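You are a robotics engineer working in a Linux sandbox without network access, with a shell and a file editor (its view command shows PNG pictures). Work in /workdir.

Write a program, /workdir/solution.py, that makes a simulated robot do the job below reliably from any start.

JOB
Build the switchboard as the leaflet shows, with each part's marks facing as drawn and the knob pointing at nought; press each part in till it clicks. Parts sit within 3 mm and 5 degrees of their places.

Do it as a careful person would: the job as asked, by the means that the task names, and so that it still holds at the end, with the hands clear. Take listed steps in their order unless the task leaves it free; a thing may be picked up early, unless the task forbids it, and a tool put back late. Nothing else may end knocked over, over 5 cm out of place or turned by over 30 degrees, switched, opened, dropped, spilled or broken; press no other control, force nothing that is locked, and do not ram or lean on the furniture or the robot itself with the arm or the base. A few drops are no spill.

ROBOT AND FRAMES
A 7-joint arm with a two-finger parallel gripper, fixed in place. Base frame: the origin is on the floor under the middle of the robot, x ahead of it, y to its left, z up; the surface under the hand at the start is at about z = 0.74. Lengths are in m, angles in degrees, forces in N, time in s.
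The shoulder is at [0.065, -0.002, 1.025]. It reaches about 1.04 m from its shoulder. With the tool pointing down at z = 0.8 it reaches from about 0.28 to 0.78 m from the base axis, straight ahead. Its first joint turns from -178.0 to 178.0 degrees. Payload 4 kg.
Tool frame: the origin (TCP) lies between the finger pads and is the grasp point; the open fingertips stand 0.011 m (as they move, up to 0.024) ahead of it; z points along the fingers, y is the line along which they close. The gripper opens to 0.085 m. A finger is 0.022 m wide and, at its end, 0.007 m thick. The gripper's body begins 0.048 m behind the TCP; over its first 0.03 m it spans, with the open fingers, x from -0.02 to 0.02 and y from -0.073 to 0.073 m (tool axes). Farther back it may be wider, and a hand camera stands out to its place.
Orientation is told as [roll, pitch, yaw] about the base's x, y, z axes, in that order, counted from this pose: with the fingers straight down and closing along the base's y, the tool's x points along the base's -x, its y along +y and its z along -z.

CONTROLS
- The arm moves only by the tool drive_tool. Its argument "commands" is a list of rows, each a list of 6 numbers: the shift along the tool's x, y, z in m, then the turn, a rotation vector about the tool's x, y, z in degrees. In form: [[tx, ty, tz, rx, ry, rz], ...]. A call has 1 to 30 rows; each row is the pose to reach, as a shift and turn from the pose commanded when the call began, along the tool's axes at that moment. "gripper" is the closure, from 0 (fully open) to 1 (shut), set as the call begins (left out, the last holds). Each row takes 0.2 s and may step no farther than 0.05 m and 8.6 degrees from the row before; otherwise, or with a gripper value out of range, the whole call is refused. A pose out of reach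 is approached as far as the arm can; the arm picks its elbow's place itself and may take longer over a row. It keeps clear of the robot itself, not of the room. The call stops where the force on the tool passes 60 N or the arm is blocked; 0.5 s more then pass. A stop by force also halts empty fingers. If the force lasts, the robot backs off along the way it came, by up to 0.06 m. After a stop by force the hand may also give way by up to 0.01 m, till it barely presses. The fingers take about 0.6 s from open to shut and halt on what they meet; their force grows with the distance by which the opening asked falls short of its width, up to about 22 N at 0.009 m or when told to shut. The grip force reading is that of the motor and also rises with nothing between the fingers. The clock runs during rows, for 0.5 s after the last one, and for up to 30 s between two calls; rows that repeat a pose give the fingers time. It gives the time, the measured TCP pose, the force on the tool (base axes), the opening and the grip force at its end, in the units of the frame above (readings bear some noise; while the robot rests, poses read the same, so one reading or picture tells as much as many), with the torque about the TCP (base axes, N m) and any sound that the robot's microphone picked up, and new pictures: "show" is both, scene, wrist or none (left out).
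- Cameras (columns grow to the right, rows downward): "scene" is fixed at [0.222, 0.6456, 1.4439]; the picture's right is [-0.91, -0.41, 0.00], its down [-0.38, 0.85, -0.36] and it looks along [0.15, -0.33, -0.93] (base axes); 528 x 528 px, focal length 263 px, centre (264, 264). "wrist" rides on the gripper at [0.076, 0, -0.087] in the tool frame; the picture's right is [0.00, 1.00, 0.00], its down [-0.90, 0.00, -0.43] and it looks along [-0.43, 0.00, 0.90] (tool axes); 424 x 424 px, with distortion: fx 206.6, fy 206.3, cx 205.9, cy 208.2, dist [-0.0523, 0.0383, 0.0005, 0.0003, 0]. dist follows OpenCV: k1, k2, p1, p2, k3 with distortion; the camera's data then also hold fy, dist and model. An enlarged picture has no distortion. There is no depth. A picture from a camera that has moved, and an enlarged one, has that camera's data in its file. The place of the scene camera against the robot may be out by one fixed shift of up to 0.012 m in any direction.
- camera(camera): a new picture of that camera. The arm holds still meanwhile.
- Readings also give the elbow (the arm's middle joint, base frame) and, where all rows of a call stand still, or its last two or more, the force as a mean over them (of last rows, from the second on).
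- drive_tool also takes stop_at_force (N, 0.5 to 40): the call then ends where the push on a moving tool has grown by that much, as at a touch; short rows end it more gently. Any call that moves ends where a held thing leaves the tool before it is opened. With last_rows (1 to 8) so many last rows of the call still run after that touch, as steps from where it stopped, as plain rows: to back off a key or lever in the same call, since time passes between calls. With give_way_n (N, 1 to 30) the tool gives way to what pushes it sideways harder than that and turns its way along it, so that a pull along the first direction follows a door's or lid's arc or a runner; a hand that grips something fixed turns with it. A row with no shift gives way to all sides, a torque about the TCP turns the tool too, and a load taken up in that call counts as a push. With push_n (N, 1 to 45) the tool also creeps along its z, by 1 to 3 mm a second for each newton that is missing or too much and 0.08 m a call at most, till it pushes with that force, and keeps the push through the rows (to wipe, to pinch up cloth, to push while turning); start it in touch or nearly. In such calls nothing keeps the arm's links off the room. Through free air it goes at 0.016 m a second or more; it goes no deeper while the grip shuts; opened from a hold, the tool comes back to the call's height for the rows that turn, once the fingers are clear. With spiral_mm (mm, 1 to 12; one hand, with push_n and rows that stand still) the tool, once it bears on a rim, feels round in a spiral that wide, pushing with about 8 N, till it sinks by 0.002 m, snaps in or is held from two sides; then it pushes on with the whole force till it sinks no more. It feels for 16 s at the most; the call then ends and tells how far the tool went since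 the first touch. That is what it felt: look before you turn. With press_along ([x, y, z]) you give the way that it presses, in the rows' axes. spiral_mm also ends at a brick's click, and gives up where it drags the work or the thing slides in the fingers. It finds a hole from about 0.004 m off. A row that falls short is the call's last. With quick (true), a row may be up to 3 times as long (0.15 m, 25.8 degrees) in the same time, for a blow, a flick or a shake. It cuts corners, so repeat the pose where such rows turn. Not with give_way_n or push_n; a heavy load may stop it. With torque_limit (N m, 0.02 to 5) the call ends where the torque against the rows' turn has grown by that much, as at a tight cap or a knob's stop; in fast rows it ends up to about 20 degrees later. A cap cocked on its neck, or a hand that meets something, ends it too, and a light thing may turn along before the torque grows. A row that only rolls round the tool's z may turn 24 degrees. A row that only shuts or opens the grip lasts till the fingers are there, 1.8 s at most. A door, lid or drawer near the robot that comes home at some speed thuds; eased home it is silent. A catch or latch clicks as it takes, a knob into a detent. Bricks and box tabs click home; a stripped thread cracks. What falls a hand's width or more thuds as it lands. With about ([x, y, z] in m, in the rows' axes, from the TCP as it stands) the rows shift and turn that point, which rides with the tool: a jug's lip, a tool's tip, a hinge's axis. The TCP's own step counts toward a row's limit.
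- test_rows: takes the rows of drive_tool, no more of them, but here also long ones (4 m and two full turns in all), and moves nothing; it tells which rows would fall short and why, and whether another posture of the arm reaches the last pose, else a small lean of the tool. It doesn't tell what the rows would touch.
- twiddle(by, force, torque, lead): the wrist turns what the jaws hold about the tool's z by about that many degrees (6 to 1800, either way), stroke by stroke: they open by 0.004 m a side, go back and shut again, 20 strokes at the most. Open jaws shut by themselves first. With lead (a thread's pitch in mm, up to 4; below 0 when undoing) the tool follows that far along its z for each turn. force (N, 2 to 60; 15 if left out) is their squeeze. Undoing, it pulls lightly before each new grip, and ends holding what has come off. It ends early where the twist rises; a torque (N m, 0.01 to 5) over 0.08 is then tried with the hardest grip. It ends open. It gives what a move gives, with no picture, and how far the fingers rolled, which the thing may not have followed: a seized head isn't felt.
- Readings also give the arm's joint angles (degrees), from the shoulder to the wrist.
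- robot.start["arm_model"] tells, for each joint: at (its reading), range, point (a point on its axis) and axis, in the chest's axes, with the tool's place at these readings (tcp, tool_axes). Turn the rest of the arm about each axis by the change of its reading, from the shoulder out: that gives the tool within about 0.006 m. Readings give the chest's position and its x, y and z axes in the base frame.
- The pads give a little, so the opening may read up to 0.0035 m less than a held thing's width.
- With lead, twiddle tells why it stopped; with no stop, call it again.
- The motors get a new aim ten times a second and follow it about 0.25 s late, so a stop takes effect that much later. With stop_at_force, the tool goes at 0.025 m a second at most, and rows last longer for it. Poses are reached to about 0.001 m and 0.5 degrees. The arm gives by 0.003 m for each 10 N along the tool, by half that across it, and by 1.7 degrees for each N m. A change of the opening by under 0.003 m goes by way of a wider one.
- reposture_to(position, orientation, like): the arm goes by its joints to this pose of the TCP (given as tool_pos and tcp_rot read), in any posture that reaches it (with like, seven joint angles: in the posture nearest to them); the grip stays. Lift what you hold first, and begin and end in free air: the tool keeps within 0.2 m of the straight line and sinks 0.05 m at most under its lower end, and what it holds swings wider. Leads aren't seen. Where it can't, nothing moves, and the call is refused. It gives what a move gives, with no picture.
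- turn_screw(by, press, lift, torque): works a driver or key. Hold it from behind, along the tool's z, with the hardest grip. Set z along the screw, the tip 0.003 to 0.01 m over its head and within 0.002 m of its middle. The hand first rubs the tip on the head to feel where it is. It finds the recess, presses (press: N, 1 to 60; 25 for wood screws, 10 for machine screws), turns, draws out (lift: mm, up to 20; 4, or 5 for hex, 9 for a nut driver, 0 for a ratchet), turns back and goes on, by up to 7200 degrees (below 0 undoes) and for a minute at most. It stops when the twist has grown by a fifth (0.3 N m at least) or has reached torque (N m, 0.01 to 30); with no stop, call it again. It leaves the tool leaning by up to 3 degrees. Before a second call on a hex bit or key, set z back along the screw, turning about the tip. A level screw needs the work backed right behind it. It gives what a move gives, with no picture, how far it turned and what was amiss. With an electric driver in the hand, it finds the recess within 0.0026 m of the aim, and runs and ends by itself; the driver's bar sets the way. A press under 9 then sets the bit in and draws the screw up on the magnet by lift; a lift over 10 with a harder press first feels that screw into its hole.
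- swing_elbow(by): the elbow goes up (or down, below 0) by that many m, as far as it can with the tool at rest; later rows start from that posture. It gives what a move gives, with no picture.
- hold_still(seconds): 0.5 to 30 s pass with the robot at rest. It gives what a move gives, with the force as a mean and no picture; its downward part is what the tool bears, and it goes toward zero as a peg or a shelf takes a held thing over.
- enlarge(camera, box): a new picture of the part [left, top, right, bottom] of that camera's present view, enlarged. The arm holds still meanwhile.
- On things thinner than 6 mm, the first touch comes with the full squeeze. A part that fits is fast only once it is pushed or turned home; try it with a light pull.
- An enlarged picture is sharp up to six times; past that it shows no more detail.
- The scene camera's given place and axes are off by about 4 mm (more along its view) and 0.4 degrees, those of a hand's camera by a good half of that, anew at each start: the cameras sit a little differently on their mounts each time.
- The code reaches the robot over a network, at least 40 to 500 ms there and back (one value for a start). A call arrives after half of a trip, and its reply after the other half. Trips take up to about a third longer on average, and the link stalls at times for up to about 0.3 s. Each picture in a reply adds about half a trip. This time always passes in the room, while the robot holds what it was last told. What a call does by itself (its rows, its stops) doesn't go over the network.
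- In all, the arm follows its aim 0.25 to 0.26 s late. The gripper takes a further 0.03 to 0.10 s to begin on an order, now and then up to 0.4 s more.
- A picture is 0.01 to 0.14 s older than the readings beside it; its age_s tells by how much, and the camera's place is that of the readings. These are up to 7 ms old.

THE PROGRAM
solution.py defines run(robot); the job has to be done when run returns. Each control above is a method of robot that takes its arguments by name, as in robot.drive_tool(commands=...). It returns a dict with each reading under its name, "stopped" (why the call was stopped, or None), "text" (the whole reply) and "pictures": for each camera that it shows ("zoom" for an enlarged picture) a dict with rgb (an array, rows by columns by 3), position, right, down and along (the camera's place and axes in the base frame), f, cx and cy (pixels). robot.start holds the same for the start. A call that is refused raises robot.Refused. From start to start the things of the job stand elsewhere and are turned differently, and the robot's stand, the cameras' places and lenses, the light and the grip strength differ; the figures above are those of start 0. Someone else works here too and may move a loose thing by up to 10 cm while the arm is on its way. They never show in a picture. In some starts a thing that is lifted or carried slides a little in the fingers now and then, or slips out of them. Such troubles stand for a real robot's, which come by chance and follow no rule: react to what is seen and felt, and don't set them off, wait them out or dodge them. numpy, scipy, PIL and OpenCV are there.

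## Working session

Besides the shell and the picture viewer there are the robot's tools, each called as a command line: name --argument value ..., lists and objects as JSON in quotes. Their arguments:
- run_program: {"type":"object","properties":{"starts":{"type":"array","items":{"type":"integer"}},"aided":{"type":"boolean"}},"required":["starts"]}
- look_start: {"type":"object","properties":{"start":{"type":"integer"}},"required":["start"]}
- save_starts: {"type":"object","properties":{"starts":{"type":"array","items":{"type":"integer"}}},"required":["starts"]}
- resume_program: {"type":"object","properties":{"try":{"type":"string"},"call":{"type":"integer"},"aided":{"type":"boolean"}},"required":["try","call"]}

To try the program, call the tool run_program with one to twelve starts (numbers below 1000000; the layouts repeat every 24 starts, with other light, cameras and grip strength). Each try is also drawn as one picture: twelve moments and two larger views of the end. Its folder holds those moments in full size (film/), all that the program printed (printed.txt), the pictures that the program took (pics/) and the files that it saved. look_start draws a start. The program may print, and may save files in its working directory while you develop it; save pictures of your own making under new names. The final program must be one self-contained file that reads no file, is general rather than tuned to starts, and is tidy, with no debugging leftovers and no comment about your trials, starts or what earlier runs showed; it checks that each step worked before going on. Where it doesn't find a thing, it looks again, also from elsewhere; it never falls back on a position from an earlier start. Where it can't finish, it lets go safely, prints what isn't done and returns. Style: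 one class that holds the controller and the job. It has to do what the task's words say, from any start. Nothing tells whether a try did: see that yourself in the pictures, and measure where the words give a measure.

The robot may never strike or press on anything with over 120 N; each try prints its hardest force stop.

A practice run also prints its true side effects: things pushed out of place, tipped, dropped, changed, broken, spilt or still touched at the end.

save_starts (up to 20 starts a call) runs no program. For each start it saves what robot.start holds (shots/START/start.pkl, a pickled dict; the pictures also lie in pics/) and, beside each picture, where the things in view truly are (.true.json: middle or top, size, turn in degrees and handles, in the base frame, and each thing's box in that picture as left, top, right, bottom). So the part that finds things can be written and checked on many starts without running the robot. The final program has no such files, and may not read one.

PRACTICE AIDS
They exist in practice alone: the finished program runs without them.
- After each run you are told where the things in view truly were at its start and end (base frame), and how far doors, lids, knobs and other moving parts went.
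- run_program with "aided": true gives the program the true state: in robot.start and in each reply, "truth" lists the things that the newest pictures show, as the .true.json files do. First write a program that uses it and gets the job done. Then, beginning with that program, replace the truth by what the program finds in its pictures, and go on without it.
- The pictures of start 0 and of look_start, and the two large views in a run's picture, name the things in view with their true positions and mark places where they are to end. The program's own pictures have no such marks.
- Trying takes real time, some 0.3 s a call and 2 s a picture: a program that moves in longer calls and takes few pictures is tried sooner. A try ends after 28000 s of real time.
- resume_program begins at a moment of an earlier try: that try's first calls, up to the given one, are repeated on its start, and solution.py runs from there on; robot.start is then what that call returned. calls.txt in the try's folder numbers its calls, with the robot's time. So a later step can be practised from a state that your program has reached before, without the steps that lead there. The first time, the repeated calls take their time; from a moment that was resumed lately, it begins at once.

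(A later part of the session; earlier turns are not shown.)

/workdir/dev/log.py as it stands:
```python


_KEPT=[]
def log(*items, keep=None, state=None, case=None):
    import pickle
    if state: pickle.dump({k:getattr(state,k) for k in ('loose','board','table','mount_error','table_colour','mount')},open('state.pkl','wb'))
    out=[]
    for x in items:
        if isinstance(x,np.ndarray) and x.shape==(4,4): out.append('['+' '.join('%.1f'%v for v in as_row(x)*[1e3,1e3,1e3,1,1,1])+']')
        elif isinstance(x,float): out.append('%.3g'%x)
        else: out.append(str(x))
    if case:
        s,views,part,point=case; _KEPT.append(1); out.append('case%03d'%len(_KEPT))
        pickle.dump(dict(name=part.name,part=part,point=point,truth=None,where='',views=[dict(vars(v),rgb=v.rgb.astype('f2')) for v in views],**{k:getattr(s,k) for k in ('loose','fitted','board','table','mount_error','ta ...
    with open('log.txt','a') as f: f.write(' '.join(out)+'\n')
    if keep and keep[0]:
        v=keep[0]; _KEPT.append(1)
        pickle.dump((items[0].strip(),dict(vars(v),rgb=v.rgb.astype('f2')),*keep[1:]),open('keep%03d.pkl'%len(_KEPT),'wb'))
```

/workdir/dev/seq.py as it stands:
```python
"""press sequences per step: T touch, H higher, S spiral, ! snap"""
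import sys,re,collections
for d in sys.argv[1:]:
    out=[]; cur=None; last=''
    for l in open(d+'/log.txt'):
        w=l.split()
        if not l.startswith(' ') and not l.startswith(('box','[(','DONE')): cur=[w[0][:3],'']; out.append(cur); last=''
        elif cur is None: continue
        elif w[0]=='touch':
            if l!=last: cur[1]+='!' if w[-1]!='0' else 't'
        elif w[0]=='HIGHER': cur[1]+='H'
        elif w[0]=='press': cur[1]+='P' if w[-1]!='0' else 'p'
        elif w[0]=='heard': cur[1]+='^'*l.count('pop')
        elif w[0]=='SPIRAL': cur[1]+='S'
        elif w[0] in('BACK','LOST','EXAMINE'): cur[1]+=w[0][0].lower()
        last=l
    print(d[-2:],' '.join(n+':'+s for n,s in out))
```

run_program --starts '[100,101,102,103,104,105,106,107,108,109,110,111]'

```text
start 100: the program ran to its end; ended at 1224 s after 702 calls; force stops 0; side effects: none; picture: runs/032_start100/film.png
truly, at the start (base frame, m): green earth terminal middle [0.515, -0.117, 0.748], turned 39.0 degrees; blue neutral terminal middle [0.645, 0.221, 0.748], turned 25.0 degrees; grid frame middle [0.895, 0.126, 0.745], turned -173.0 degrees; socket module middle [0.563, 0.16, 0.757], turned 8.0 degrees; rocker switch middle [0.728, 0.051, 0.759], turned 87.0 degrees; rocker switch middle [0.523, -0.017, 0.759], turned -102.0 degrees; fan regulator middle [0.436, -0.099, 0.762], turned -179.0 degrees; rocker switch middle [0.638, 0.058, 0.759], turned -60.0 degrees; rocker switch middle [0.542, 0.063, 0.759], turned 162.0 degrees; fuse module middle [0.607, 0.318, 0.757], turned 34.0 degrees; red indicator middle [0.518, -0.425, 0.759], turned -176.0 degrees; bell push middle [0.789, -0.075, 0.76], turned -56.0 degrees; usb module middle [0.464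, -0.298, 0.757], turned -49.0 degrees; usb module middle [0.517, -0.199, 0.757], turned -166.0 degrees; rocker switch middle [0.378, 0.065, 0.759], turned -86.0 degrees; socket module middle [0.621, -0.394, 0.757], turned -98.0 degrees
truly, at the end (base frame, m): grid frame middle [0.645, -0.15, 0.784], turned -90.0 degrees; socket module middle [0.607, -0.218, 0.781], turned -90.0 degrees; rocker switch middle [0.682, -0.229, 0.783], turned -90.0 degrees; rocker switch middle [0.682, -0.139, 0.783], turned -90.0 degrees; fan regulator middle [0.682, -0.173, 0.786], turned -90.0 degrees; rocker switch middle [0.682, -0.207, 0.783], turned -90.0 degrees; rocker switch middle [0.607, -0.184, 0.783], turned -90.0 degrees; fuse module middle [0.607, -0.071, 0.781], turned -90.0 degrees; red indicator middle [0.607, -0.094, 0.782], turned -90.0 degrees; bell push middle [0.607, -0.116, 0.783], turned -90.0 degrees; usb module middle [0.607, -0.139, 0.781], turned -90.0 degrees; usb module middle [0.607, -0.161, 0.781], turned -90.0 degrees; rocker switch middle [0.682, -0.117, 0.783], turned -90.0 degrees; socket module middle [0.682, -0.083, 0.781], turned -90.0 degrees; regulator knob middle [0.682, -0.173, 0.807], turned -90.0 degrees; fuse carrier middle [0.608, -0.072, 0.797], turned -90.0 degrees
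The switchboard is built.

start 101: the program ran to its end; ended at 1138 s after 667 calls; force stops 0; side effects: none; picture: runs/032_start101/film.png
truly, at the start (base frame, m): green earth terminal middle [0.353, 0.182, 0.748], turned 70.0 degrees; blue neutral terminal middle [0.461, -0.042, 0.748], turned 19.0 degrees; grid frame middle [0.756, 0.324, 0.745], turned -95.0 degrees; socket module middle [0.805, 0.142, 0.757], turned -153.0 degrees; rocker switch middle [0.622, 0.316, 0.759], turned -82.0 degrees; rocker switch middle [0.606, 0.196, 0.759], turned -81.0 degrees; fan regulator middle [0.474, 0.135, 0.762], turned -81.0 degrees; rocker switch middle [0.516, 0.064, 0.759], turned -53.0 degrees; rocker switch middle [0.469, 0.34, 0.759], turned 141.0 degrees; fuse module middle [0.544, 0.411, 0.757], turned -93.0 degrees; red indicator middle [0.608, -0.176, 0.759], turned -103.0 degrees; bell push middle [0.461, -0.352, 0.76], turned -89.0 degrees; usb module middle [0.745, 0.041, 0.757], turned -90.0 degrees; usb module middle [0.468, -0.245, 0.757], turned 50.0 degrees; rocker switch middle [0.446, 0.216, 0.759], turned -12.0 degrees; socket module middle [0.55, -0.423, 0.757], turned 63.0 degrees
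truly, at the end (base frame, m): grid frame middle [0.645, 0.0, 0.784], turned -90.0 degrees; socket module middle [0.607, -0.068, 0.781], turned -90.0 degrees; rocker switch middle [0.607, -0.034, 0.783], turned -91.0 degrees; rocker switch middle [0.682, -0.079, 0.783], turned -91.0 degrees; fan regulator middle [0.682, -0.023, 0.786], turned -90.0 degrees; rocker switch middle [0.683, 0.011, 0.783], turned -91.0 degrees; rocker switch middle [0.682, -0.057, 0.783], turned -90.0 degrees; fuse module middle [0.608, 0.079, 0.781], turned -90.0 degrees; red indicator middle [0.608, 0.056, 0.782], turned -90.0 degrees; bell push middle [0.608, 0.034, 0.783], turned -90.0 degrees; usb module middle [0.608, 0.011, 0.781], turned -90.0 degrees; usb module middle [0.607, -0.011, 0.781], turned -90.0 degrees; rocker switch middle [0.683, 0.033, 0.783], turned -90.0 degrees; socket module middle [0.683, 0.067, 0.781], turned -90.0 degrees; regulator knob middle [0.682, -0.023, 0.807], turned -89.0 degrees; fuse carrier middle [0.608, 0.078, 0.797], turned -90.0 degrees
The switchboard is built.

start 102: the program ran to its end; ended at 1217 s after 621 calls; force stops 0; side effects: none; picture: runs/032_start102/film.png
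truly, at the start (base frame, m): green earth terminal middle [0.775, -0.186, 0.748], turned 135.0 degrees; blue neutral terminal middle [0.526, -0.323, 0.748], turned -42.0 degrees; grid frame middle [0.845, 0.196, 0.745], turned -169.0 degrees; socket module middle [0.662, 0.341, 0.757], turned 39.0 degrees; rocker switch middle [0.56, 0.082, 0.759], turned -109.0 degrees; rocker switch middle [0.666, 0.186, 0.759], turned -97.0 degrees; fan regulator middle [0.488, -0.044, 0.762], turned 105.0 degrees; rocker switch middle [0.662, 0.081, 0.759], turned -103.0 degrees; rocker switch middle [0.368, 0.151, 0.759], turned 41.0 degrees; fuse module middle [0.48, -0.203, 0.757], turned 84.0 degrees; red indicator middle [0.545, -0.259, 0.759], turned -28.0 degrees; bell push middle [0.397, -0.164, 0.76], turned 74.0 degrees; usb module middle [0.47, -0.108, 0.757], turned 60.0 degrees; usb module middle [0.401, -0.451, 0.757], turned 53.0 degrees; rocker switch middle [0.365, 0.027, 0.759], turned -2.0 degrees; socket module middle [0.623, -0.407, 0.757], turned 85.0 degrees
truly, at the end (base frame, m): grid frame middle [0.645, -0.1, 0.784], turned -90.0 degrees; socket module middle [0.683, -0.033, 0.781], turned -90.0 degrees; rocker switch middle [0.607, -0.134, 0.783], turned -91.0 degrees; rocker switch middle [0.682, -0.179, 0.783], turned -90.0 degrees; fan regulator middle [0.682, -0.123, 0.786], turned -90.0 degrees; rocker switch middle [0.682, -0.157, 0.783], turned -90.0 degrees; rocker switch middle [0.682, -0.089, 0.783], turned -90.0 degrees; fuse module middle [0.608, -0.021, 0.781], turned 90.0 degrees; red indicator middle [0.608, -0.044, 0.782], turned -90.0 degrees; bell push middle [0.608, -0.066, 0.783], turned 91.0 degrees; usb module middle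 [0.607, -0.111, 0.781], turned -90.0 degrees; usb module middle [0.607, -0.089, 0.781], turned -90.0 degrees; rocker switch middle [0.683, -0.067, 0.783], turned -89.0 degrees; socket module middle [0.607, -0.168, 0.781], turned -90.0 degrees; regulator knob middle [0.682, -0.123, 0.807], turned -91.0 degrees; fuse carrier middle [0.608, -0.021, 0.797], turned -90.0 degrees
The switchboard is built.

start 103: the program ran to its end; ended at 1261 s after 642 calls; force stops 0; side effects: none; picture: runs/032_start103/film.png
truly, at the start (base frame, m): green earth terminal middle [0.624, -0.336, 0.748], turned 147.0 degrees; blue neutral terminal middle [0.53, -0.013, 0.748], turned 94.0 degrees; grid frame middle [0.754, 0.116, 0.745], turned -89.0 degrees; socket module middle [0.746, 0.319, 0.757], turned -99.0 degrees; rocker switch middle [0.553, 0.12, 0.759], turned -81.0 degrees; rocker switch middle [0.559, 0.057, 0.759], turned -89.0 degrees; fan regulator middle [0.554, 0.179, 0.762], turned -67.0 degrees; rocker switch middle [0.628, 0.05, 0.759], turned 148.0 degrees; rocker switch middle [0.405, 0.209, 0.759], turned -148.0 degrees; fuse module middle [0.408, -0.103, 0.757], turned 51.0 degrees; red indicator middle [0.61, -0.424, 0.759], turned 100.0 degrees; bell push middle [0.4, -0.225, 0.76], turned 178.0 degrees; usb module middle [0.448, -0.011, 0.757], turned 160.0 degrees; usb module middle [0.519, -0.164, 0.757], turned 70.0 degrees; rocker switch middle [0.43, 0.122, 0.759], turned -53.0 degrees; socket module middle [0.497, -0.4, 0.757], turned 127.0 degrees
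truly, at the end (base frame, m): grid frame middle [0.645, -0.15, 0.784], turned -90.0 degrees; socket module middle [0.607, -0.217, 0.781], turned -90.0 degrees; rocker switch middle [0.682, -0.229, 0.783], turned -90.0 degrees; rocker switch middle [0.682, -0.206, 0.783], turned -90.0 degrees; fan regulator middle [0.682, -0.173, 0.786], turned -90.0 degrees; rocker switch middle [0.607, -0.184, 0.783], turned -90.0 degrees; rocker switch middle [0.683, -0.139, 0.783], turned -90.0 degrees; fuse module middle [0.608, -0.071, 0.781], turned 90.0 degrees; red indicator middle [0.608, -0.094, 0.782], turned 90.0 degrees; bell push middle [0.608, -0.116, 0.783], turned -90.0 degrees; usb module middle [0.607, -0.161, 0.781], turned -90.0 degrees; usb module middle [0.608, -0.139, 0.781], turned -90.0 degrees; rocker switch middle [0.683, -0.116, 0.783], turned -90.0 degrees; socket module middle [0.683, -0.083, 0.781], turned -90.0 degrees; regulator knob middle [0.682, -0.173, 0.807], turned -90.0 degrees; fuse carrier middle [0.608, -0.071, 0.797], turned 90.0 degrees
The switchboard is built.

start 104: the program ran to its end; ended at 1190 s after 695 calls; force stops 0; side effects: none; picture: runs/032_start104/film.png
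truly, at the start (base frame, m): green earth terminal middle [0.54, -0.112, 0.748], turned -65.0 degrees; blue neutral terminal middle [0.779, -0.103, 0.748], turned -68.0 degrees; grid frame middle [0.767, 0.248, 0.745], turned 88.0 degrees; socket module middle [0.446, 0.427, 0.757], turned -49.0 degrees; rocker switch middle [0.541, 0.273, 0.759], turned 104.0 degrees; rocker switch middle [0.627, 0.231, 0.759], turned -99.0 degrees; fan regulator middle [0.672, 0.448, 0.762], turned 100.0 degrees; rocker switch middle [0.604, 0.163, 0.759], turned 77.0 degrees; rocker switch middle [0.373, 0.245, 0.759], turned -35.0 degrees; fuse module middle [0.381, -0.005, 0.757], turned 0.0 degrees; red indicator middle [0.456, -0.317, 0.759], turned 69.0 degrees; bell push middle [0.738, 0.047, 0.76], turned 166.0 degrees; usb module middle [0.521, 0.069, 0.757], turned 164.0 degrees; usb module middle [0.843, 0.006, 0.757], turned 101.0 degrees; rocker switch middle [0.367, 0.165, 0.759], turned 48.0 degrees; socket module middle [0.593, -0.301, 0.757], turned -33.0 degrees
truly, at the end (base frame, m): grid frame middle [0.645, 0.0, 0.784], turned -90.0 degrees; socket module middle [0.683, 0.067, 0.781], turned -90.0 degrees; rocker switch middle [0.682, -0.057, 0.783], turned -90.0 degrees; rocker switch middle [0.607, -0.034, 0.783], turned -91.0 degrees; fan regulator middle [0.682, -0.023, 0.786], turned -90.0 degrees; rocker switch middle [0.682, -0.079, 0.783], turned -90.0 degrees; rocker switch middle [0.683, 0.011, 0.783], turned -90.0 degrees; fuse module middle [0.608, 0.079, 0.781], turned 91.0 degrees; red indicator middle [0.608, 0.056, 0.782], turned 90.0 degrees; bell push middle [0.608, 0.034, 0.783], turned 90.0 degrees; usb module middle [0.607, -0.011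, 0.781], turned -91.0 degrees; usb module middle [0.608, 0.011, 0.781], turned -91.0 degrees; rocker switch middle [0.683, 0.033, 0.783], turned -91.0 degrees; socket module middle [0.607, -0.068, 0.781], turned -91.0 degrees; regulator knob middle [0.682, -0.023, 0.807], turned -90.0 degrees; fuse carrier middle [0.608, 0.079, 0.797], turned -89.0 degrees
The switchboard is built.

start 105: the program ran to its end; ended at 1225 s after 665 calls; force stops 0; side effects: none; picture: runs/032_start105/film.png
truly, at the start (base frame, m): green earth terminal middle [0.441, -0.452, 0.748], turned -38.0 degrees; blue neutral terminal middle [0.509, 0.071, 0.748], turned 47.0 degrees; grid frame middle [0.82, 0.296, 0.745], turned -88.0 degrees; socket module middle [0.368, 0.182, 0.757], turned -86.0 degrees; rocker switch middle [0.687, 0.098, 0.759], turned -82.0 degrees; rocker switch middle [0.617, 0.138, 0.759], turned 115.0 degrees; fan regulator middle [0.534, 0.354, 0.762], turned -87.0 degrees; rocker switch middle [0.606, 0.078, 0.759], turned 164.0 degrees; rocker switch middle [0.387, 0.08, 0.759], turned -116.0 degrees; fuse module middle [0.58, 0.21, 0.757], turned -60.0 degrees; red indicator middle [0.64, -0.387, 0.759], turned -93.0 degrees; bell push middle [0.768, -0.065, 0.76], turned 174.0 degrees; usb module middle [0.586, -0.532, 0.757], turned 52.0 degrees; usb module middle [0.776, -0.191, 0.757], turned 161.0 degrees; rocker switch middle [0.534, 0.151, 0.759], turned -84.0 degrees; socket module middle [0.477, -0.146, 0.757], turned -136.0 degrees
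truly, at the end (base frame, m): grid frame middle [0.645, -0.1, 0.784], turned -90.0 degrees; socket module middle [0.607, -0.168, 0.781], turned -90.0 degrees; rocker switch middle [0.607, -0.134, 0.783], turned -90.0 degrees; rocker switch middle [0.682, -0.179, 0.783], turned -90.0 degrees; fan regulator middle [0.682, -0.123, 0.786], turned -90.0 degrees; rocker switch middle [0.682, -0.157, 0.783], turned -90.0 degrees; rocker switch middle [0.682, -0.067, 0.783], turned -90.0 degrees; fuse module middle [0.607, -0.022, 0.781], turned -90.0 degrees; red indicator middle [0.607, -0.044, 0.782], turned -90.0 degrees; bell push middle [0.607, -0.067, 0.783], turned 90.0 degrees; usb module middle [0.607, -0.089, 0.781], turned -90.0 degrees; usb module middle [0.607, -0.112, 0.781], turned -90.0 degrees; rocker switch middle [0.682, -0.089, 0.783], turned -90.0 degrees; socket module middle [0.682, -0.033, 0.781], turned -90.0 degrees; regulator knob middle [0.682, -0.123, 0.807], turned -89.0 degrees; fuse carrier middle [0.608, -0.022, 0.797], turned -90.0 degrees
The switchboard is built.

start 106: the program ran to its end; ended at 1174 s after 661 calls; force stops 0; side effects: none; picture: runs/032_start106/film.png
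truly, at the start (base frame, m): green earth terminal middle [0.433, -0.25, 0.748], turned 109.0 degrees; blue neutral terminal middle [0.425, -0.333, 0.748], turned 34.0 degrees; grid frame middle [0.767, 0.242, 0.745], turned 92.0 degrees; socket module middle [0.559, 0.232, 0.757], turned -1.0 degrees; rocker switch middle [0.552, 0.127, 0.759], turned -92.0 degrees; rocker switch middle [0.593, 0.174, 0.759], turned -102.0 degrees; fan regulator middle [0.552, 0.361, 0.762], turned -165.0 degrees; rocker switch middle [0.577, 0.08, 0.759], turned 62.0 degrees; rocker switch middle [0.447, 0.192, 0.759], turned -102.0 degrees; fuse module middle [0.37, -0.074, 0.757], turned 85.0 degrees; red indicator middle [0.624, -0.32, 0.759], turned 39.0 degrees; bell push middle [0.469, -0.173, 0.76], turned 20.0 degrees; usb module middle [0.843, -0.221, 0.757], turned 61.0 degrees; usb module middle [0.518, -0.362, 0.757], turned 148.0 degrees; rocker switch middle [0.375, 0.021, 0.759], turned -147.0 degrees; socket module middle [0.561, -0.286, 0.757], turned 95.0 degrees
truly, at the end (base frame, m): grid frame middle [0.645, -0.1, 0.784], turned -90.0 degrees; socket module middle [0.607, -0.167, 0.781], turned -90.0 degrees; rocker switch middle [0.683, -0.089, 0.783], turned -90.0 degrees; rocker switch middle [0.682, -0.179, 0.783], turned -90.0 degrees; fan regulator middle [0.682, -0.123, 0.786], turned -90.0 degrees; rocker switch middle [0.682, -0.156, 0.783], turned -90.0 degrees; rocker switch middle [0.683, -0.066, 0.783], turned -90.0 degrees; fuse module middle [0.608, -0.021, 0.781], turned 90.0 degrees; red indicator middle [0.608, -0.044, 0.782], turned 90.0 degrees; bell push middle [0.608, -0.066, 0.783], turned 90.0 degrees; usb module middle [0.608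, -0.089, 0.781], turned -90.0 degrees; usb module middle [0.607, -0.111, 0.781], turned -90.0 degrees; rocker switch middle [0.607, -0.134, 0.783], turned -90.0 degrees; socket module middle [0.683, -0.033, 0.781], turned -90.0 degrees; regulator knob middle [0.682, -0.123, 0.807], turned -89.0 degrees; fuse carrier middle [0.608, -0.021, 0.797], turned -90.0 degrees
The switchboard is built.

start 107: the program ran to its end; ended at 1139 s after 675 calls; force stops 0; side effects: none; picture: runs/032_start107/film.png
truly, at the start (base frame, m): green earth terminal middle [0.499, -0.108, 0.748], turned 67.0 degrees; blue neutral terminal middle [0.556, -0.038, 0.748], turned -38.0 degrees; grid frame middle [0.834, 0.2, 0.745], turned -89.0 degrees; socket module middle [0.507, 0.275, 0.757], turned 148.0 degrees; rocker switch middle [0.713, 0.187, 0.759], turned -84.0 degrees; rocker switch middle [0.643, 0.134, 0.759], turned -90.0 degrees; fan regulator middle [0.685, 0.245, 0.762], turned 101.0 degrees; rocker switch middle [0.711, 0.069, 0.759], turned -109.0 degrees; rocker switch middle [0.588, 0.24, 0.759], turned 154.0 degrees; fuse module middle [0.472, -0.003, 0.757], turned -82.0 degrees; red indicator middle [0.533, -0.526, 0.759], turned 50.0 degrees; bell push middle [0.48, -0.32, 0.76], turned -104.0 degrees; usb module middle [0.831, -0.039, 0.757], turned -20.0 degrees; usb module middle [0.534, -0.426, 0.757], turned 28.0 degrees; rocker switch middle [0.576, 0.04, 0.759], turned -17.0 degrees; socket module middle [0.532, -0.214, 0.757], turned -85.0 degrees
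truly, at the end (base frame, m): grid frame middle [0.695, -0.1, 0.784], turned -90.0 degrees; socket module middle [0.733, -0.033, 0.781], turned -90.0 degrees; rocker switch middle [0.657, -0.134, 0.783], turned -90.0 degrees; rocker switch middle [0.732, -0.156, 0.783], turned -90.0 degrees; fan regulator middle [0.732, -0.123, 0.786], turned -90.0 degrees; rocker switch middle [0.732, -0.179, 0.783], turned -90.0 degrees; rocker switch middle [0.733, -0.089, 0.783], turned -90.0 degrees; fuse module middle [0.658, -0.021, 0.781], turned -90.0 degrees; red indicator middle [0.658, -0.044, 0.782], turned 90.0 degrees; bell push middle [0.658, -0.066, 0.783], turned -90.0 degrees; usb module middle [0.658, -0.089, 0.781], turned -90.0 degrees; usb module middle [0.657, -0.111, 0.781], turned -90.0 degrees; rocker switch middle [0.733, -0.066, 0.783], turned -90.0 degrees; socket module middle [0.657, -0.167, 0.781], turned -90.0 degrees; regulator knob middle [0.732, -0.123, 0.807], turned -89.0 degrees; fuse carrier middle [0.658, -0.021, 0.797], turned -90.0 degrees
The switchboard is built.

start 108: the program ran to its end; ended at 1430 s after 686 calls; force stops 0; side effects: none; picture: runs/032_start108/film.png
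truly, at the start (base frame, m): green earth terminal middle [0.475, -0.229, 0.748], turned -79.0 degrees; blue neutral terminal middle [0.406, 0.072, 0.748], turned -73.0 degrees; grid frame middle [0.792, 0.136, 0.745], turned -75.0 degrees; socket module middle [0.375, -0.08, 0.757], turned 87.0 degrees; rocker switch middle [0.561, 0.06, 0.759], turned -106.0 degrees; rocker switch middle [0.608, -0.002, 0.759], turned -83.0 degrees; fan regulator middle [0.628, 0.177, 0.762], turned 4.0 degrees; rocker switch middle [0.672, -0.029, 0.759], turned 92.0 degrees; rocker switch middle [0.548, 0.141, 0.759], turned 151.0 degrees; fuse module middle [0.484, -0.079, 0.757], turned -63.0 degrees; red indicator middle [0.512, -0.145, 0.759], turned 151.0 degrees; bell push middle [0.462, -0.304, 0.76], turned 129.0 degrees; usb module middle [0.638, -0.546, 0.757], turned 96.0 degrees; usb module middle [0.652, -0.474, 0.757], turned -168.0 degrees; rocker switch middle [0.627, 0.07, 0.759], turned -37.0 degrees; socket module middle [0.612, -0.396, 0.757], turned 64.0 degrees
truly, at the end (base frame, m): grid frame middle [0.645, -0.2, 0.784], turned -90.0 degrees; socket module middle [0.682, -0.133, 0.781], turned -90.0 degrees; rocker switch middle [0.682, -0.167, 0.783], turned -90.0 degrees; rocker switch middle [0.682, -0.257, 0.783], turned -90.0 degrees; fan regulator middle [0.682, -0.223, 0.786], turned -90.0 degrees; rocker switch middle [0.607, -0.234, 0.783], turned -90.0 degrees; rocker switch middle [0.682, -0.189, 0.783], turned -89.0 degrees; fuse module middle [0.607, -0.121, 0.781], turned -90.0 degrees; red indicator middle [0.607, -0.144, 0.782], turned 90.0 degrees; bell push middle [0.607, -0.166, 0.783], turned 90.0 degrees; usb module middle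 [0.607, -0.189, 0.781], turned -90.0 degrees; usb module middle [0.607, -0.211, 0.781], turned -90.0 degrees; rocker switch middle [0.682, -0.279, 0.783], turned -91.0 degrees; socket module middle [0.607, -0.268, 0.781], turned -90.0 degrees; regulator knob middle [0.682, -0.223, 0.807], turned -89.0 degrees; fuse carrier middle [0.607, -0.122, 0.797], turned -90.0 degrees
The switchboard is built.

start 109: the program ran to its end; ended at 1208 s after 686 calls; force stops 0; side effects: none; picture: runs/032_start109/film.png
truly, at the start (base frame, m): green earth terminal middle [0.419, -0.061, 0.748], turned -132.0 degrees; blue neutral terminal middle [0.488, -0.053, 0.748], turned -40.0 degrees; grid frame middle [0.77, 0.342, 0.745], turned 90.0 degrees; socket module middle [0.496, 0.451, 0.757], turned -114.0 degrees; rocker switch middle [0.649, 0.36, 0.759], turned 123.0 degrees; rocker switch middle [0.67, 0.17, 0.759], turned -103.0 degrees; fan regulator middle [0.602, 0.457, 0.762], turned -132.0 degrees; rocker switch middle [0.572, 0.193, 0.759], turned 75.0 degrees; rocker switch middle [0.636, 0.241, 0.759], turned -164.0 degrees; fuse module middle [0.447, 0.187, 0.757], turned 79.0 degrees; red indicator middle [0.807, -0.092, 0.759], turned -129.0 degrees; bell push middle [0.45, 0.106, 0.76], turned 6.0 degrees; usb module middle [0.504, 0.054, 0.757], turned 144.0 degrees; usb module middle [0.497, -0.233, 0.757], turned -60.0 degrees; rocker switch middle [0.567, 0.266, 0.759], turned -83.0 degrees; socket module middle [0.373, -0.271, 0.757], turned -39.0 degrees
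truly, at the end (base frame, m): grid frame middle [0.645, 0.0, 0.784], turned -90.0 degrees; socket module middle [0.608, -0.068, 0.781], turned -90.0 degrees; rocker switch middle [0.608, -0.034, 0.783], turned -90.0 degrees; rocker switch middle [0.683, -0.079, 0.783], turned -90.0 degrees; fan regulator middle [0.683, -0.023, 0.786], turned -90.0 degrees; rocker switch middle [0.682, 0.033, 0.783], turned -90.0 degrees; rocker switch middle [0.683, -0.057, 0.783], turned -90.0 degrees; fuse module middle [0.607, 0.078, 0.781], turned 90.0 degrees; red indicator middle [0.607, 0.056, 0.782], turned -90.0 degrees; bell push middle [0.607, 0.033, 0.783], turned -90.0 degrees; usb module middle [0.608, -0.012, 0.781], turned -90.0 degrees; usb module middle [0.607, 0.011, 0.781], turned -90.0 degrees; rocker switch middle [0.682, 0.011, 0.783], turned -90.0 degrees; socket module middle [0.682, 0.067, 0.781], turned -90.0 degrees; regulator knob middle [0.683, -0.023, 0.807], turned -89.0 degrees; fuse carrier middle [0.608, 0.078, 0.797], turned -90.0 degrees
The switchboard is built.

start 110: the program ran to its end; ended at 1318 s after 716 calls; force stops 0; side effects: none; picture: runs/032_start110/film.png
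truly, at the start (base frame, m): green earth terminal middle [0.786, -0.085, 0.748], turned 69.0 degrees; blue neutral terminal middle [0.815, 0.115, 0.748], turned -164.0 degrees; grid frame middle [0.794, 0.295, 0.745], turned -92.0 degrees; socket module middle [0.431, 0.031, 0.757], turned 164.0 degrees; rocker switch middle [0.666, 0.311, 0.759], turned -71.0 degrees; rocker switch middle [0.66, 0.236, 0.759], turned -84.0 degrees; fan regulator middle [0.67, 0.405, 0.762], turned 94.0 degrees; rocker switch middle [0.515, 0.1, 0.759], turned -88.0 degrees; rocker switch middle [0.333, 0.187, 0.759], turned -5.0 degrees; fuse module middle [0.5, 0.161, 0.757], turned -98.0 degrees; red indicator middle [0.41, -0.2, 0.759], turned 123.0 degrees; bell push middle [0.829, -0.205, 0.76], turned 143.0 degrees; usb module middle [0.439, -0.362, 0.757], turned 57.0 degrees; usb module middle [0.487, -0.296, 0.757], turned 87.0 degrees; rocker switch middle [0.56, 0.265, 0.759], turned -92.0 degrees; socket module middle [0.615, -0.226, 0.757], turned -104.0 degrees
truly, at the end (base frame, m): grid frame middle [0.645, 0.0, 0.784], turned -90.0 degrees; socket module middle [0.683, 0.067, 0.781], turned -90.0 degrees; rocker switch middle [0.607, -0.034, 0.783], turned -90.0 degrees; rocker switch middle [0.682, -0.079, 0.783], turned -90.0 degrees; fan regulator middle [0.682, -0.023, 0.786], turned -90.0 degrees; rocker switch middle [0.683, 0.011, 0.783], turned -90.0 degrees; rocker switch middle [0.683, 0.033, 0.783], turned -90.0 degrees; fuse module middle [0.608, 0.079, 0.781], turned -90.0 degrees; red indicator middle [0.608, 0.056, 0.782], turned 90.0 degrees; bell push middle [0.608, 0.034, 0.783], turned 90.0 degrees; usb module middle [0.608, 0.011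, 0.781], turned -90.0 degrees; usb module middle [0.607, -0.011, 0.781], turned -90.0 degrees; rocker switch middle [0.682, -0.057, 0.783], turned -90.0 degrees; socket module middle [0.607, -0.068, 0.781], turned -90.0 degrees; regulator knob middle [0.682, -0.023, 0.807], turned -91.0 degrees; fuse carrier middle [0.608, 0.079, 0.797], turned 90.0 degrees
The switchboard is built.

start 111: the program ran to its end; ended at 1083 s after 619 calls; force stops 0; side effects: none; picture: runs/032_start111/film.png
truly, at the start (base frame, m): green earth terminal middle [0.397, -0.239, 0.748], turned -95.0 degrees; blue neutral terminal middle [0.505, -0.242, 0.748], turned -53.0 degrees; grid frame middle [0.764, 0.23, 0.745], turned -97.0 degrees; socket module middle [0.57, 0.44, 0.757], turned -123.0 degrees; rocker switch middle [0.605, 0.238, 0.759], turned -79.0 degrees; rocker switch middle [0.615, 0.189, 0.759], turned -97.0 degrees; fan regulator middle [0.497, 0.027, 0.762], turned -63.0 degrees; rocker switch middle [0.526, 0.096, 0.759], turned -106.0 degrees; rocker switch middle [0.36, 0.12, 0.759], turned 59.0 degrees; fuse module middle [0.585, 0.316, 0.757], turned 140.0 degrees; red indicator middle [0.817, -0.067, 0.759], turned -7.0 degrees; bell push middle [0.771, 0.012, 0.76], turned -47.0 degrees; usb module middle [0.649, -0.349, 0.757], turned 14.0 degrees; usb module middle [0.464, -0.051, 0.757], turned -42.0 degrees; rocker switch middle [0.541, 0.177, 0.759], turned 90.0 degrees; socket module middle [0.549, -0.334, 0.757], turned 55.0 degrees
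truly, at the end (base frame, m): grid frame middle [0.645, -0.05, 0.784], turned -90.0 degrees; socket module middle [0.683, 0.017, 0.781], turned -90.0 degrees; rocker switch middle [0.607, -0.084, 0.783], turned -90.0 degrees; rocker switch middle [0.682, -0.129, 0.783], turned -90.0 degrees; fan regulator middle [0.682, -0.073, 0.786], turned -90.0 degrees; rocker switch middle [0.683, -0.039, 0.783], turned -90.0 degrees; rocker switch middle [0.683, -0.017, 0.783], turned -90.0 degrees; fuse module middle [0.608, 0.029, 0.781], turned 90.0 degrees; red indicator middle [0.608, 0.006, 0.782], turned -91.0 degrees; bell push middle [0.608, -0.016, 0.783], turned -90.0 degrees; usb module middle [0.608, -0.039, 0.781], turned -90.0 degrees; usb module middle [0.607, -0.061, 0.781], turned -90.0 degrees; rocker switch middle [0.682, -0.107, 0.783], turned -90.0 degrees; socket module middle [0.607, -0.118, 0.781], turned -90.0 degrees; regulator knob middle [0.682, -0.073, 0.807], turned -91.0 degrees; fuse carrier middle [0.608, 0.029, 0.797], turned 90.0 degrees
The switchboard is built.
```

```bash
cd /workdir; ls; ls src dev | head -100; grep AUDIT runs/032*/log.txt | head -40
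```

```text
__pycache__
dev
pics
runs
shots
solution.py
src
start0
dev:
R.pkl
a.png
b.png
build.sh
cal.py
e1.py
e2.py
e3.py
e4.py
e_audit.py
e_drop.py
e_hand.py
e_inject.py
e_res.py
final.sh
g.py
geo.py
inject.json
leaflet.png
lib.py
located.pkl
log.py
ls.py
m0.png
m1.png
m10.npy
mm.py
mont.py
off.py
p.py
seq.py
sol_022.py
sol_023.py
src_023
src_027
src_028
sub.py
summ.py
summ2.py
t.py
t10.py
t11.py
t12.py
t13.py
t14.py
t15.py
t16.py
t17.py
t18.py
t19.py
t2.py
t20.py
t21.py
t22.py
t23.py
t24.py
t25.py
t26.py
t3.py
t4.py
t5.py
t6.py
t7.py
t8.py
t9.py
vc.py
vk.py
x.py

src:
0_head.py
1_class.py
2_arm.py
3_cam.py
4_fit.py
5_find.py
5b_fallen.py
6_plan.py
7_job.py
runs/032_start100/log.txt:  AUDIT unlatched: []
runs/032_start100/log.txt:  AUDIT unlatched: []
runs/032_start100/log.txt:  AUDIT unlatched: []
runs/032_start101/log.txt:  AUDIT unlatched: []
runs/032_start101/log.txt:  AUDIT unlatched: []
runs/032_start101/log.txt:  AUDIT unlatched: []
runs/032_start102/log.txt:  AUDIT unlatched: []
runs/032_start102/log.txt:  AUDIT unlatched: []
runs/032_start102/log.txt:  AUDIT unlatched: []
runs/032_start103/log.txt:  AUDIT unlatched: []
runs/032_start103/log.txt:  AUDIT unlatched: []
runs/032_start103/log.txt:  AUDIT unlatched: []
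runs/032_start104/log.txt:  AUDIT unlatched: []
runs/032_start104/log.txt:  AUDIT unlatched: []
runs/032_start104/log.txt:  AUDIT unlatched: []
runs/032_start105/log.txt:  AUDIT unlatched: []
runs/032_start105/log.txt:  AUDIT unlatched: []
runs/032_start105/log.txt:  AUDIT unlatched: []
runs/032_start106/log.txt:  AUDIT unlatched: []
runs/032_start106/log.txt:  AUDIT unlatched: []
runs/032_start106/log.txt:  AUDIT unlatched: []
runs/032_start107/log.txt:  AUDIT unlatched: []
runs/032_start107/log.txt:  AUDIT unlatched: []
runs/032_start107/log.txt:  AUDIT unlatched: []
runs/032_start108/log.txt:  AUDIT unlatched: []
runs/032_start108/log.txt:  AUDIT unlatched: []
runs/032_start108/log.txt:  AUDIT unlatched: []
runs/032_start109/log.txt:  AUDIT unlatched: []
runs/032_start109/log.txt:  AUDIT unlatched: []
runs/032_start109/log.txt:  AUDIT unlatched: []
runs/032_start110/log.txt:  AUDIT unlatched: []
runs/032_start110/log.txt:  AUDIT unlatched: []
runs/032_start110/log.txt:  AUDIT unlatched: []
runs/032_start111/log.txt:  AUDIT unlatched: []
runs/032_start111/log.txt:  AUDIT unlatched: []
runs/032_start111/log.txt:  AUDIT unlatched: []
```

```bash
cd /workdir; python3 dev/seq.py runs/032* | head -150; cat dev/final.sh dev/build.sh
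```

```text
00 blu:! gre: gre:tP fra:! reg:tP soc: soc:tP soc: soc:tP roc:tP roc:tP roc:tP roc:tP roc:tP usb:tP usb:tP bel:tP ind:tP fus:tP fus:tpP kno:! cov:tP
01 blu:! gre:! fra:! reg:tP soc:tP soc:tP roc:tP roc:tP roc:tP roc:tP roc:tP usb:tP usb:tP bel:tP ind:tP fus:tP fus:tpP kno:! cov:tP
02 blu:tP gre:! fra:! reg:tP soc:tP soc:tP roc:tP roc:tStP roc:tP roc:tP roc:tP usb:tP usb:tP bel:tP ind:tP fus:tP fus:tpP kno:! cov:tP
03 blu:tP gre:! fra:! reg:tP soc:tP soc:tP roc:tP roc:tP roc:tP roc:tP roc:tP usb:tP usb:tP bel:tP ind:tP fus:tP fus:tpP kno:! cov:tP
04 blu:! gre:! fra:! reg:tP soc:tP soc:tP roc:tP roc:tP roc:tP roc:tP roc:tP usb:tP usb:tP bel:tP ind:tP fus:tP fus:tpP kno:! cov:tP
05 blu:tP gre:tP fra:! reg:tP soc:tP soc:tP roc:tP roc:tP roc:tP roc:tP roc:tP usb:tP usb:tP bel:tP ind:tP fus:tP fus:tpP kno:! cov:tP
06 blu:! gre:! fra:! reg:tP soc:tP soc:tP roc:tP roc:tP roc:tP roc:tP roc:tP usb:tP usb:tP bel:tP ind:tP fus:tP fus:tpP kno:! cov:tP
07 blu:! gre: gre:! fra:! reg:tStP soc:tP soc:tP roc:tP roc:tP roc:tP roc:tP roc:tP usb:tP usb:tP bel:tP ind:tP fus:tP fus:tpP kno:b kno:! cov:tP
08 blu:! gre:! fra:! reg:tP soc:tP soc:tP roc:tP roc:tP roc:tP roc:tP roc:tP usb:tP usb:tP bel:tP ind:tP fus:tP fus:tP kno:! cov:tP
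09 blu:! gre:! fra:! reg:tP soc:tP soc:tP roc:tP roc:tP roc:tP roc:tP roc:tP usb:tP usb:tP bel:tP ind:tP fus:tP fus:tpP kno:! cov:tP
10 blu:tP gre:! fra:! reg:tStP soc:tP soc:tP roc:tP roc:tP roc:tP roc:tP roc:tP usb:tP usb:tP bel:tP ind:tStP fus:tP fus:tpP kno:! cov:tP
11 blu:! gre:! fra:! reg:tP soc:tP soc:tP roc:tP roc:tP roc:tP roc:tP roc:tP usb:tP usb:tP bel:tP ind:tP fus:tP fus:tpP kno:! cov:tP
# clean build: src without the log lines
cd /workdir; cat src/*.py | grep -v -E '^\s*(if .*: )?log\(' > solution.py; python3 -m py_compile solution.py; grep -n 'log(' solution.py | grep -v np.log; wc -l solution.py
cd /workdir; cat src/*.py dev/log.py $1 > solution.py; python3 -m py_compile solution.py
```

```bash
cd /workdir; grep -h AUDIT runs/032*/log.txt | sort | uniq -c; python3 dev/ls.py runs/032* | grep -v "^ stage\|^box" | cut -c1-220 | head -120
```

```text
     36   AUDIT unlatched: []
== runs/032_start100
  weak [('socket', 0.59), ('knob', 0.61), ('fuse c', 0.6)] 19
   green terminal 1 | hover failed
   green terminal 1 | AUDIT unlatched: []
   socket 345 0.955 | hover failed
   socket 430 0.955 | hover failed
   fuse module 776 | AUDIT unlatched: []
   fuse carrier 1.0 | press fuse carrier [0.2 0.2 5.7 -0.1 -0.0 0.1] [1.0, -0.6, -0.1] 0
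    stage [-21.06   | pre [0.8 -0.7 0.0 0.0 0.0 -1.8] 0.0659
   cover 1.14e+03 1 | AUDIT unlatched: []
  picks 22 spirals 0
== runs/032_start101
  weak [('frame', 0.64), ('usb', 0.63)] 19
   green terminal 1 | AUDIT unlatched: []
   frame 251 1 | pre [0.0 -0.2 0.0 0.0 0.0 -0.0] 0.581
   fuse module 706 | AUDIT unlatched: []
   fuse carrier 949 | press fuse carrier [0.6 0.1 4.8 -0.2 -0.0 -0.1] [-0.2, -0.1, 1.4] 0
   cover 1.06e+03 1 | AUDIT unlatched: []
  picks 19 spirals 0
== runs/032_start102
  weak [('rocker', 0.64), ('knob', 0.59)] 19
   green terminal 1 | AUDIT unlatched: []
   fuse module 753 | AUDIT unlatched: []
   fuse carrier 1.0 | press fuse carrier [0.6 -1.0 4.9 -0.1 -0.1 0.0] [-0.7, -0.3, 1.3] 0
   cover 1.12e+03 1 | AUDIT unlatched: []
  picks 19 spirals 1
== runs/032_start103
  weak [('regula', 0.61), ('green ', 0.6)] 19
   blue terminal 15 | hand [-0.0 -1.4 2.1 -0.0 0.0 -0.2] 0.642
   green terminal 1 | AUDIT unlatched: []
   rocker 445 0.872 | hand [0.0 -0.7 1.3 -0.0 -0.0 -3.0] 0.746
   fuse module 781 | AUDIT unlatched: []
   fuse carrier 1.0 | press fuse carrier [0.7 0.5 4.3 0.2 -0.2 -0.1] [0.2, 0.1, -0.7] 0
   cover 1.17e+03 1 | AUDIT unlatched: []
  picks 19 spirals 0
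== runs/032_start104
    | REFUSED it found no way there; nothing moved
  weak [('knob', 0.53), ('socket', 0.58)] 19
   green terminal 1 | AUDIT unlatched: []
   fuse module 779 | AUDIT unlatched: []
   fuse carrier 1.0 | hand [0.0 -0.0 -0.3 0.0 -0.0 -0.2] 0.5
   fuse carrier 1.0 | press fuse carrier [-0.0 1.1 5.8 0.1 0.1 0.1] [0.4, 0.5, 0.5] 0
   cover 1.11e+03 0 | AUDIT unlatched: []
  picks 19 spirals 0
== runs/032_start105
  weak [('blue t', 0.62), ('socket', 0.61), ('bell p', 0.59)] 19
   green terminal 1 | AUDIT unlatched: []
   fuse module 782 | AUDIT unlatched: []
   fuse carrier 1.0 | press fuse carrier [-0.2 -0.6 5.7 -0.1 0.0 -0.0] [-0.1, -0.8, 0.3] 0
   cover 1.14e+03 0 | AUDIT unlatched: []
  picks 19 spirals 0
== runs/032_start106
  weak [('socket', 0.63)] 19
   green terminal 1 | AUDIT unlatched: []
   rocker 530 0.651 | hand [0.0 -0.4 0.5 0.0 0.0 2.2] 0.746
   indicator 707 1 | hand [0.0 0.2 0.5 -0.0 -0.0 2.4] 0.561
   fuse module 737 | AUDIT unlatched: []
   fuse carrier 980 | hand [0.0 -0.0 4.6 -0.0 0.0 0.1] 0.5
   fuse carrier 980 | press fuse carrier [-0.0 -0.3 5.1 -0.1 -0.1 -0.1] [0.2, 0.5, -0.2] 0
   cover 1.09e+03 1 | AUDIT unlatched: []
  picks 19 spirals 0
== runs/032_start107
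  weak [('blue t', 0.59), ('frame', 0.61), ('knob', 0.54)] 19
   green terminal 1 | grip [0.6 -0.1 0.1 0.1 -0.1 0.1] -0.0479
   green terminal 1 | AUDIT unlatched: []
   socket 383 0.627 | hand [-0.0 0.4 -4.7 -0.0 -0.0 0.6] 1
   usb 600 0.974 | hand [0.0 0.3 -2.9 0.0 0.0 0.2] 0.974
   fuse module 690 | AUDIT unlatched: []
   fuse carrier 921 | press fuse carrier [0.5 0.1 5.7 0.1 0.1 0.1] [0.1, -1.0, -0.1] 0
   knob 954 0.764 | hand [0.0 -0.0 -0.1 -0.0 -0.0 14.1] 0.965
   knob 954 0.764 | BACK
   cover 1.06e+03 0 | AUDIT unlatched: []
  picks 21 spirals 1
== runs/032_start108
  weak [('blue t', 0.61), ('knob', 0.51)] 19
   green terminal 1 | AUDIT unlatched: []
   fuse module 874 | AUDIT unlatched: []
   fuse carrier 1.2 | press fuse carrier [0.2 -0.9 4.6 -0.0 -0.0 -0.2] [-0.4, 0.9, 0.7] 1
   cover 1.33e+03 1 | AUDIT unlatched: []
  picks 19 spirals 0
== runs/032_start109
  weak [('fuse m', 0.59)] 19
   green terminal 1 | AUDIT unlatched: []
   fuse module 741 | AUDIT unlatched: []
   fuse carrier 1.0 | press fuse carrier [-0.1 -1.0 4.6 0.0 0.1 -0.0] [0.0, 0.0, -0.5] 0
   cover 1.12e+03 1 | AUDIT unlatched: []
  picks 19 spirals 0
== runs/032_start110
  weak [('frame', 0.6)] 18
   green terminal 2 | AUDIT unlatched: []
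   regulator 371 0. | hand [0.0 0.4 -11.2 0.0 0.0 -0.3] 0.576
   usb 711 0.761 | hand [-0.0 -0.1 -2.1 0.0 -0.0 0.4] 0.8
   indicator 824 1 | hand [-0.0 -0.6 -3.9 -0.0 0.0 0.1] 0.805
   fuse module 865 | AUDIT unlatched: []
   fuse carrier 1.1 | hand [0.0 0.1 -1.6 -0.0 0.0 -0.6] 0.533
   fuse carrier 1.1 | press fuse carrier [0.1 -0.5 5.0 -0.1 0.1 0.0] [0.1, -0.8, -0.5] 0
   cover 1.23e+03 0 | AUDIT unlatched: []
  picks 19 spirals 2
== runs/032_start111
  weak [('socket', 0.61), ('green ', 0.56)] 19
   green terminal 1 | AUDIT unlatched: []
   fuse module 655 | AUDIT unlatched: []
   fuse carrier 896 | press fuse carrier [0.4 0.4 4.2 -0.3 -0.0 0.1] [0.5, 0.0, -0.3] 0
   cover 1e+03 1 | AUDIT unlatched: []
  picks 19 spirals 0
```

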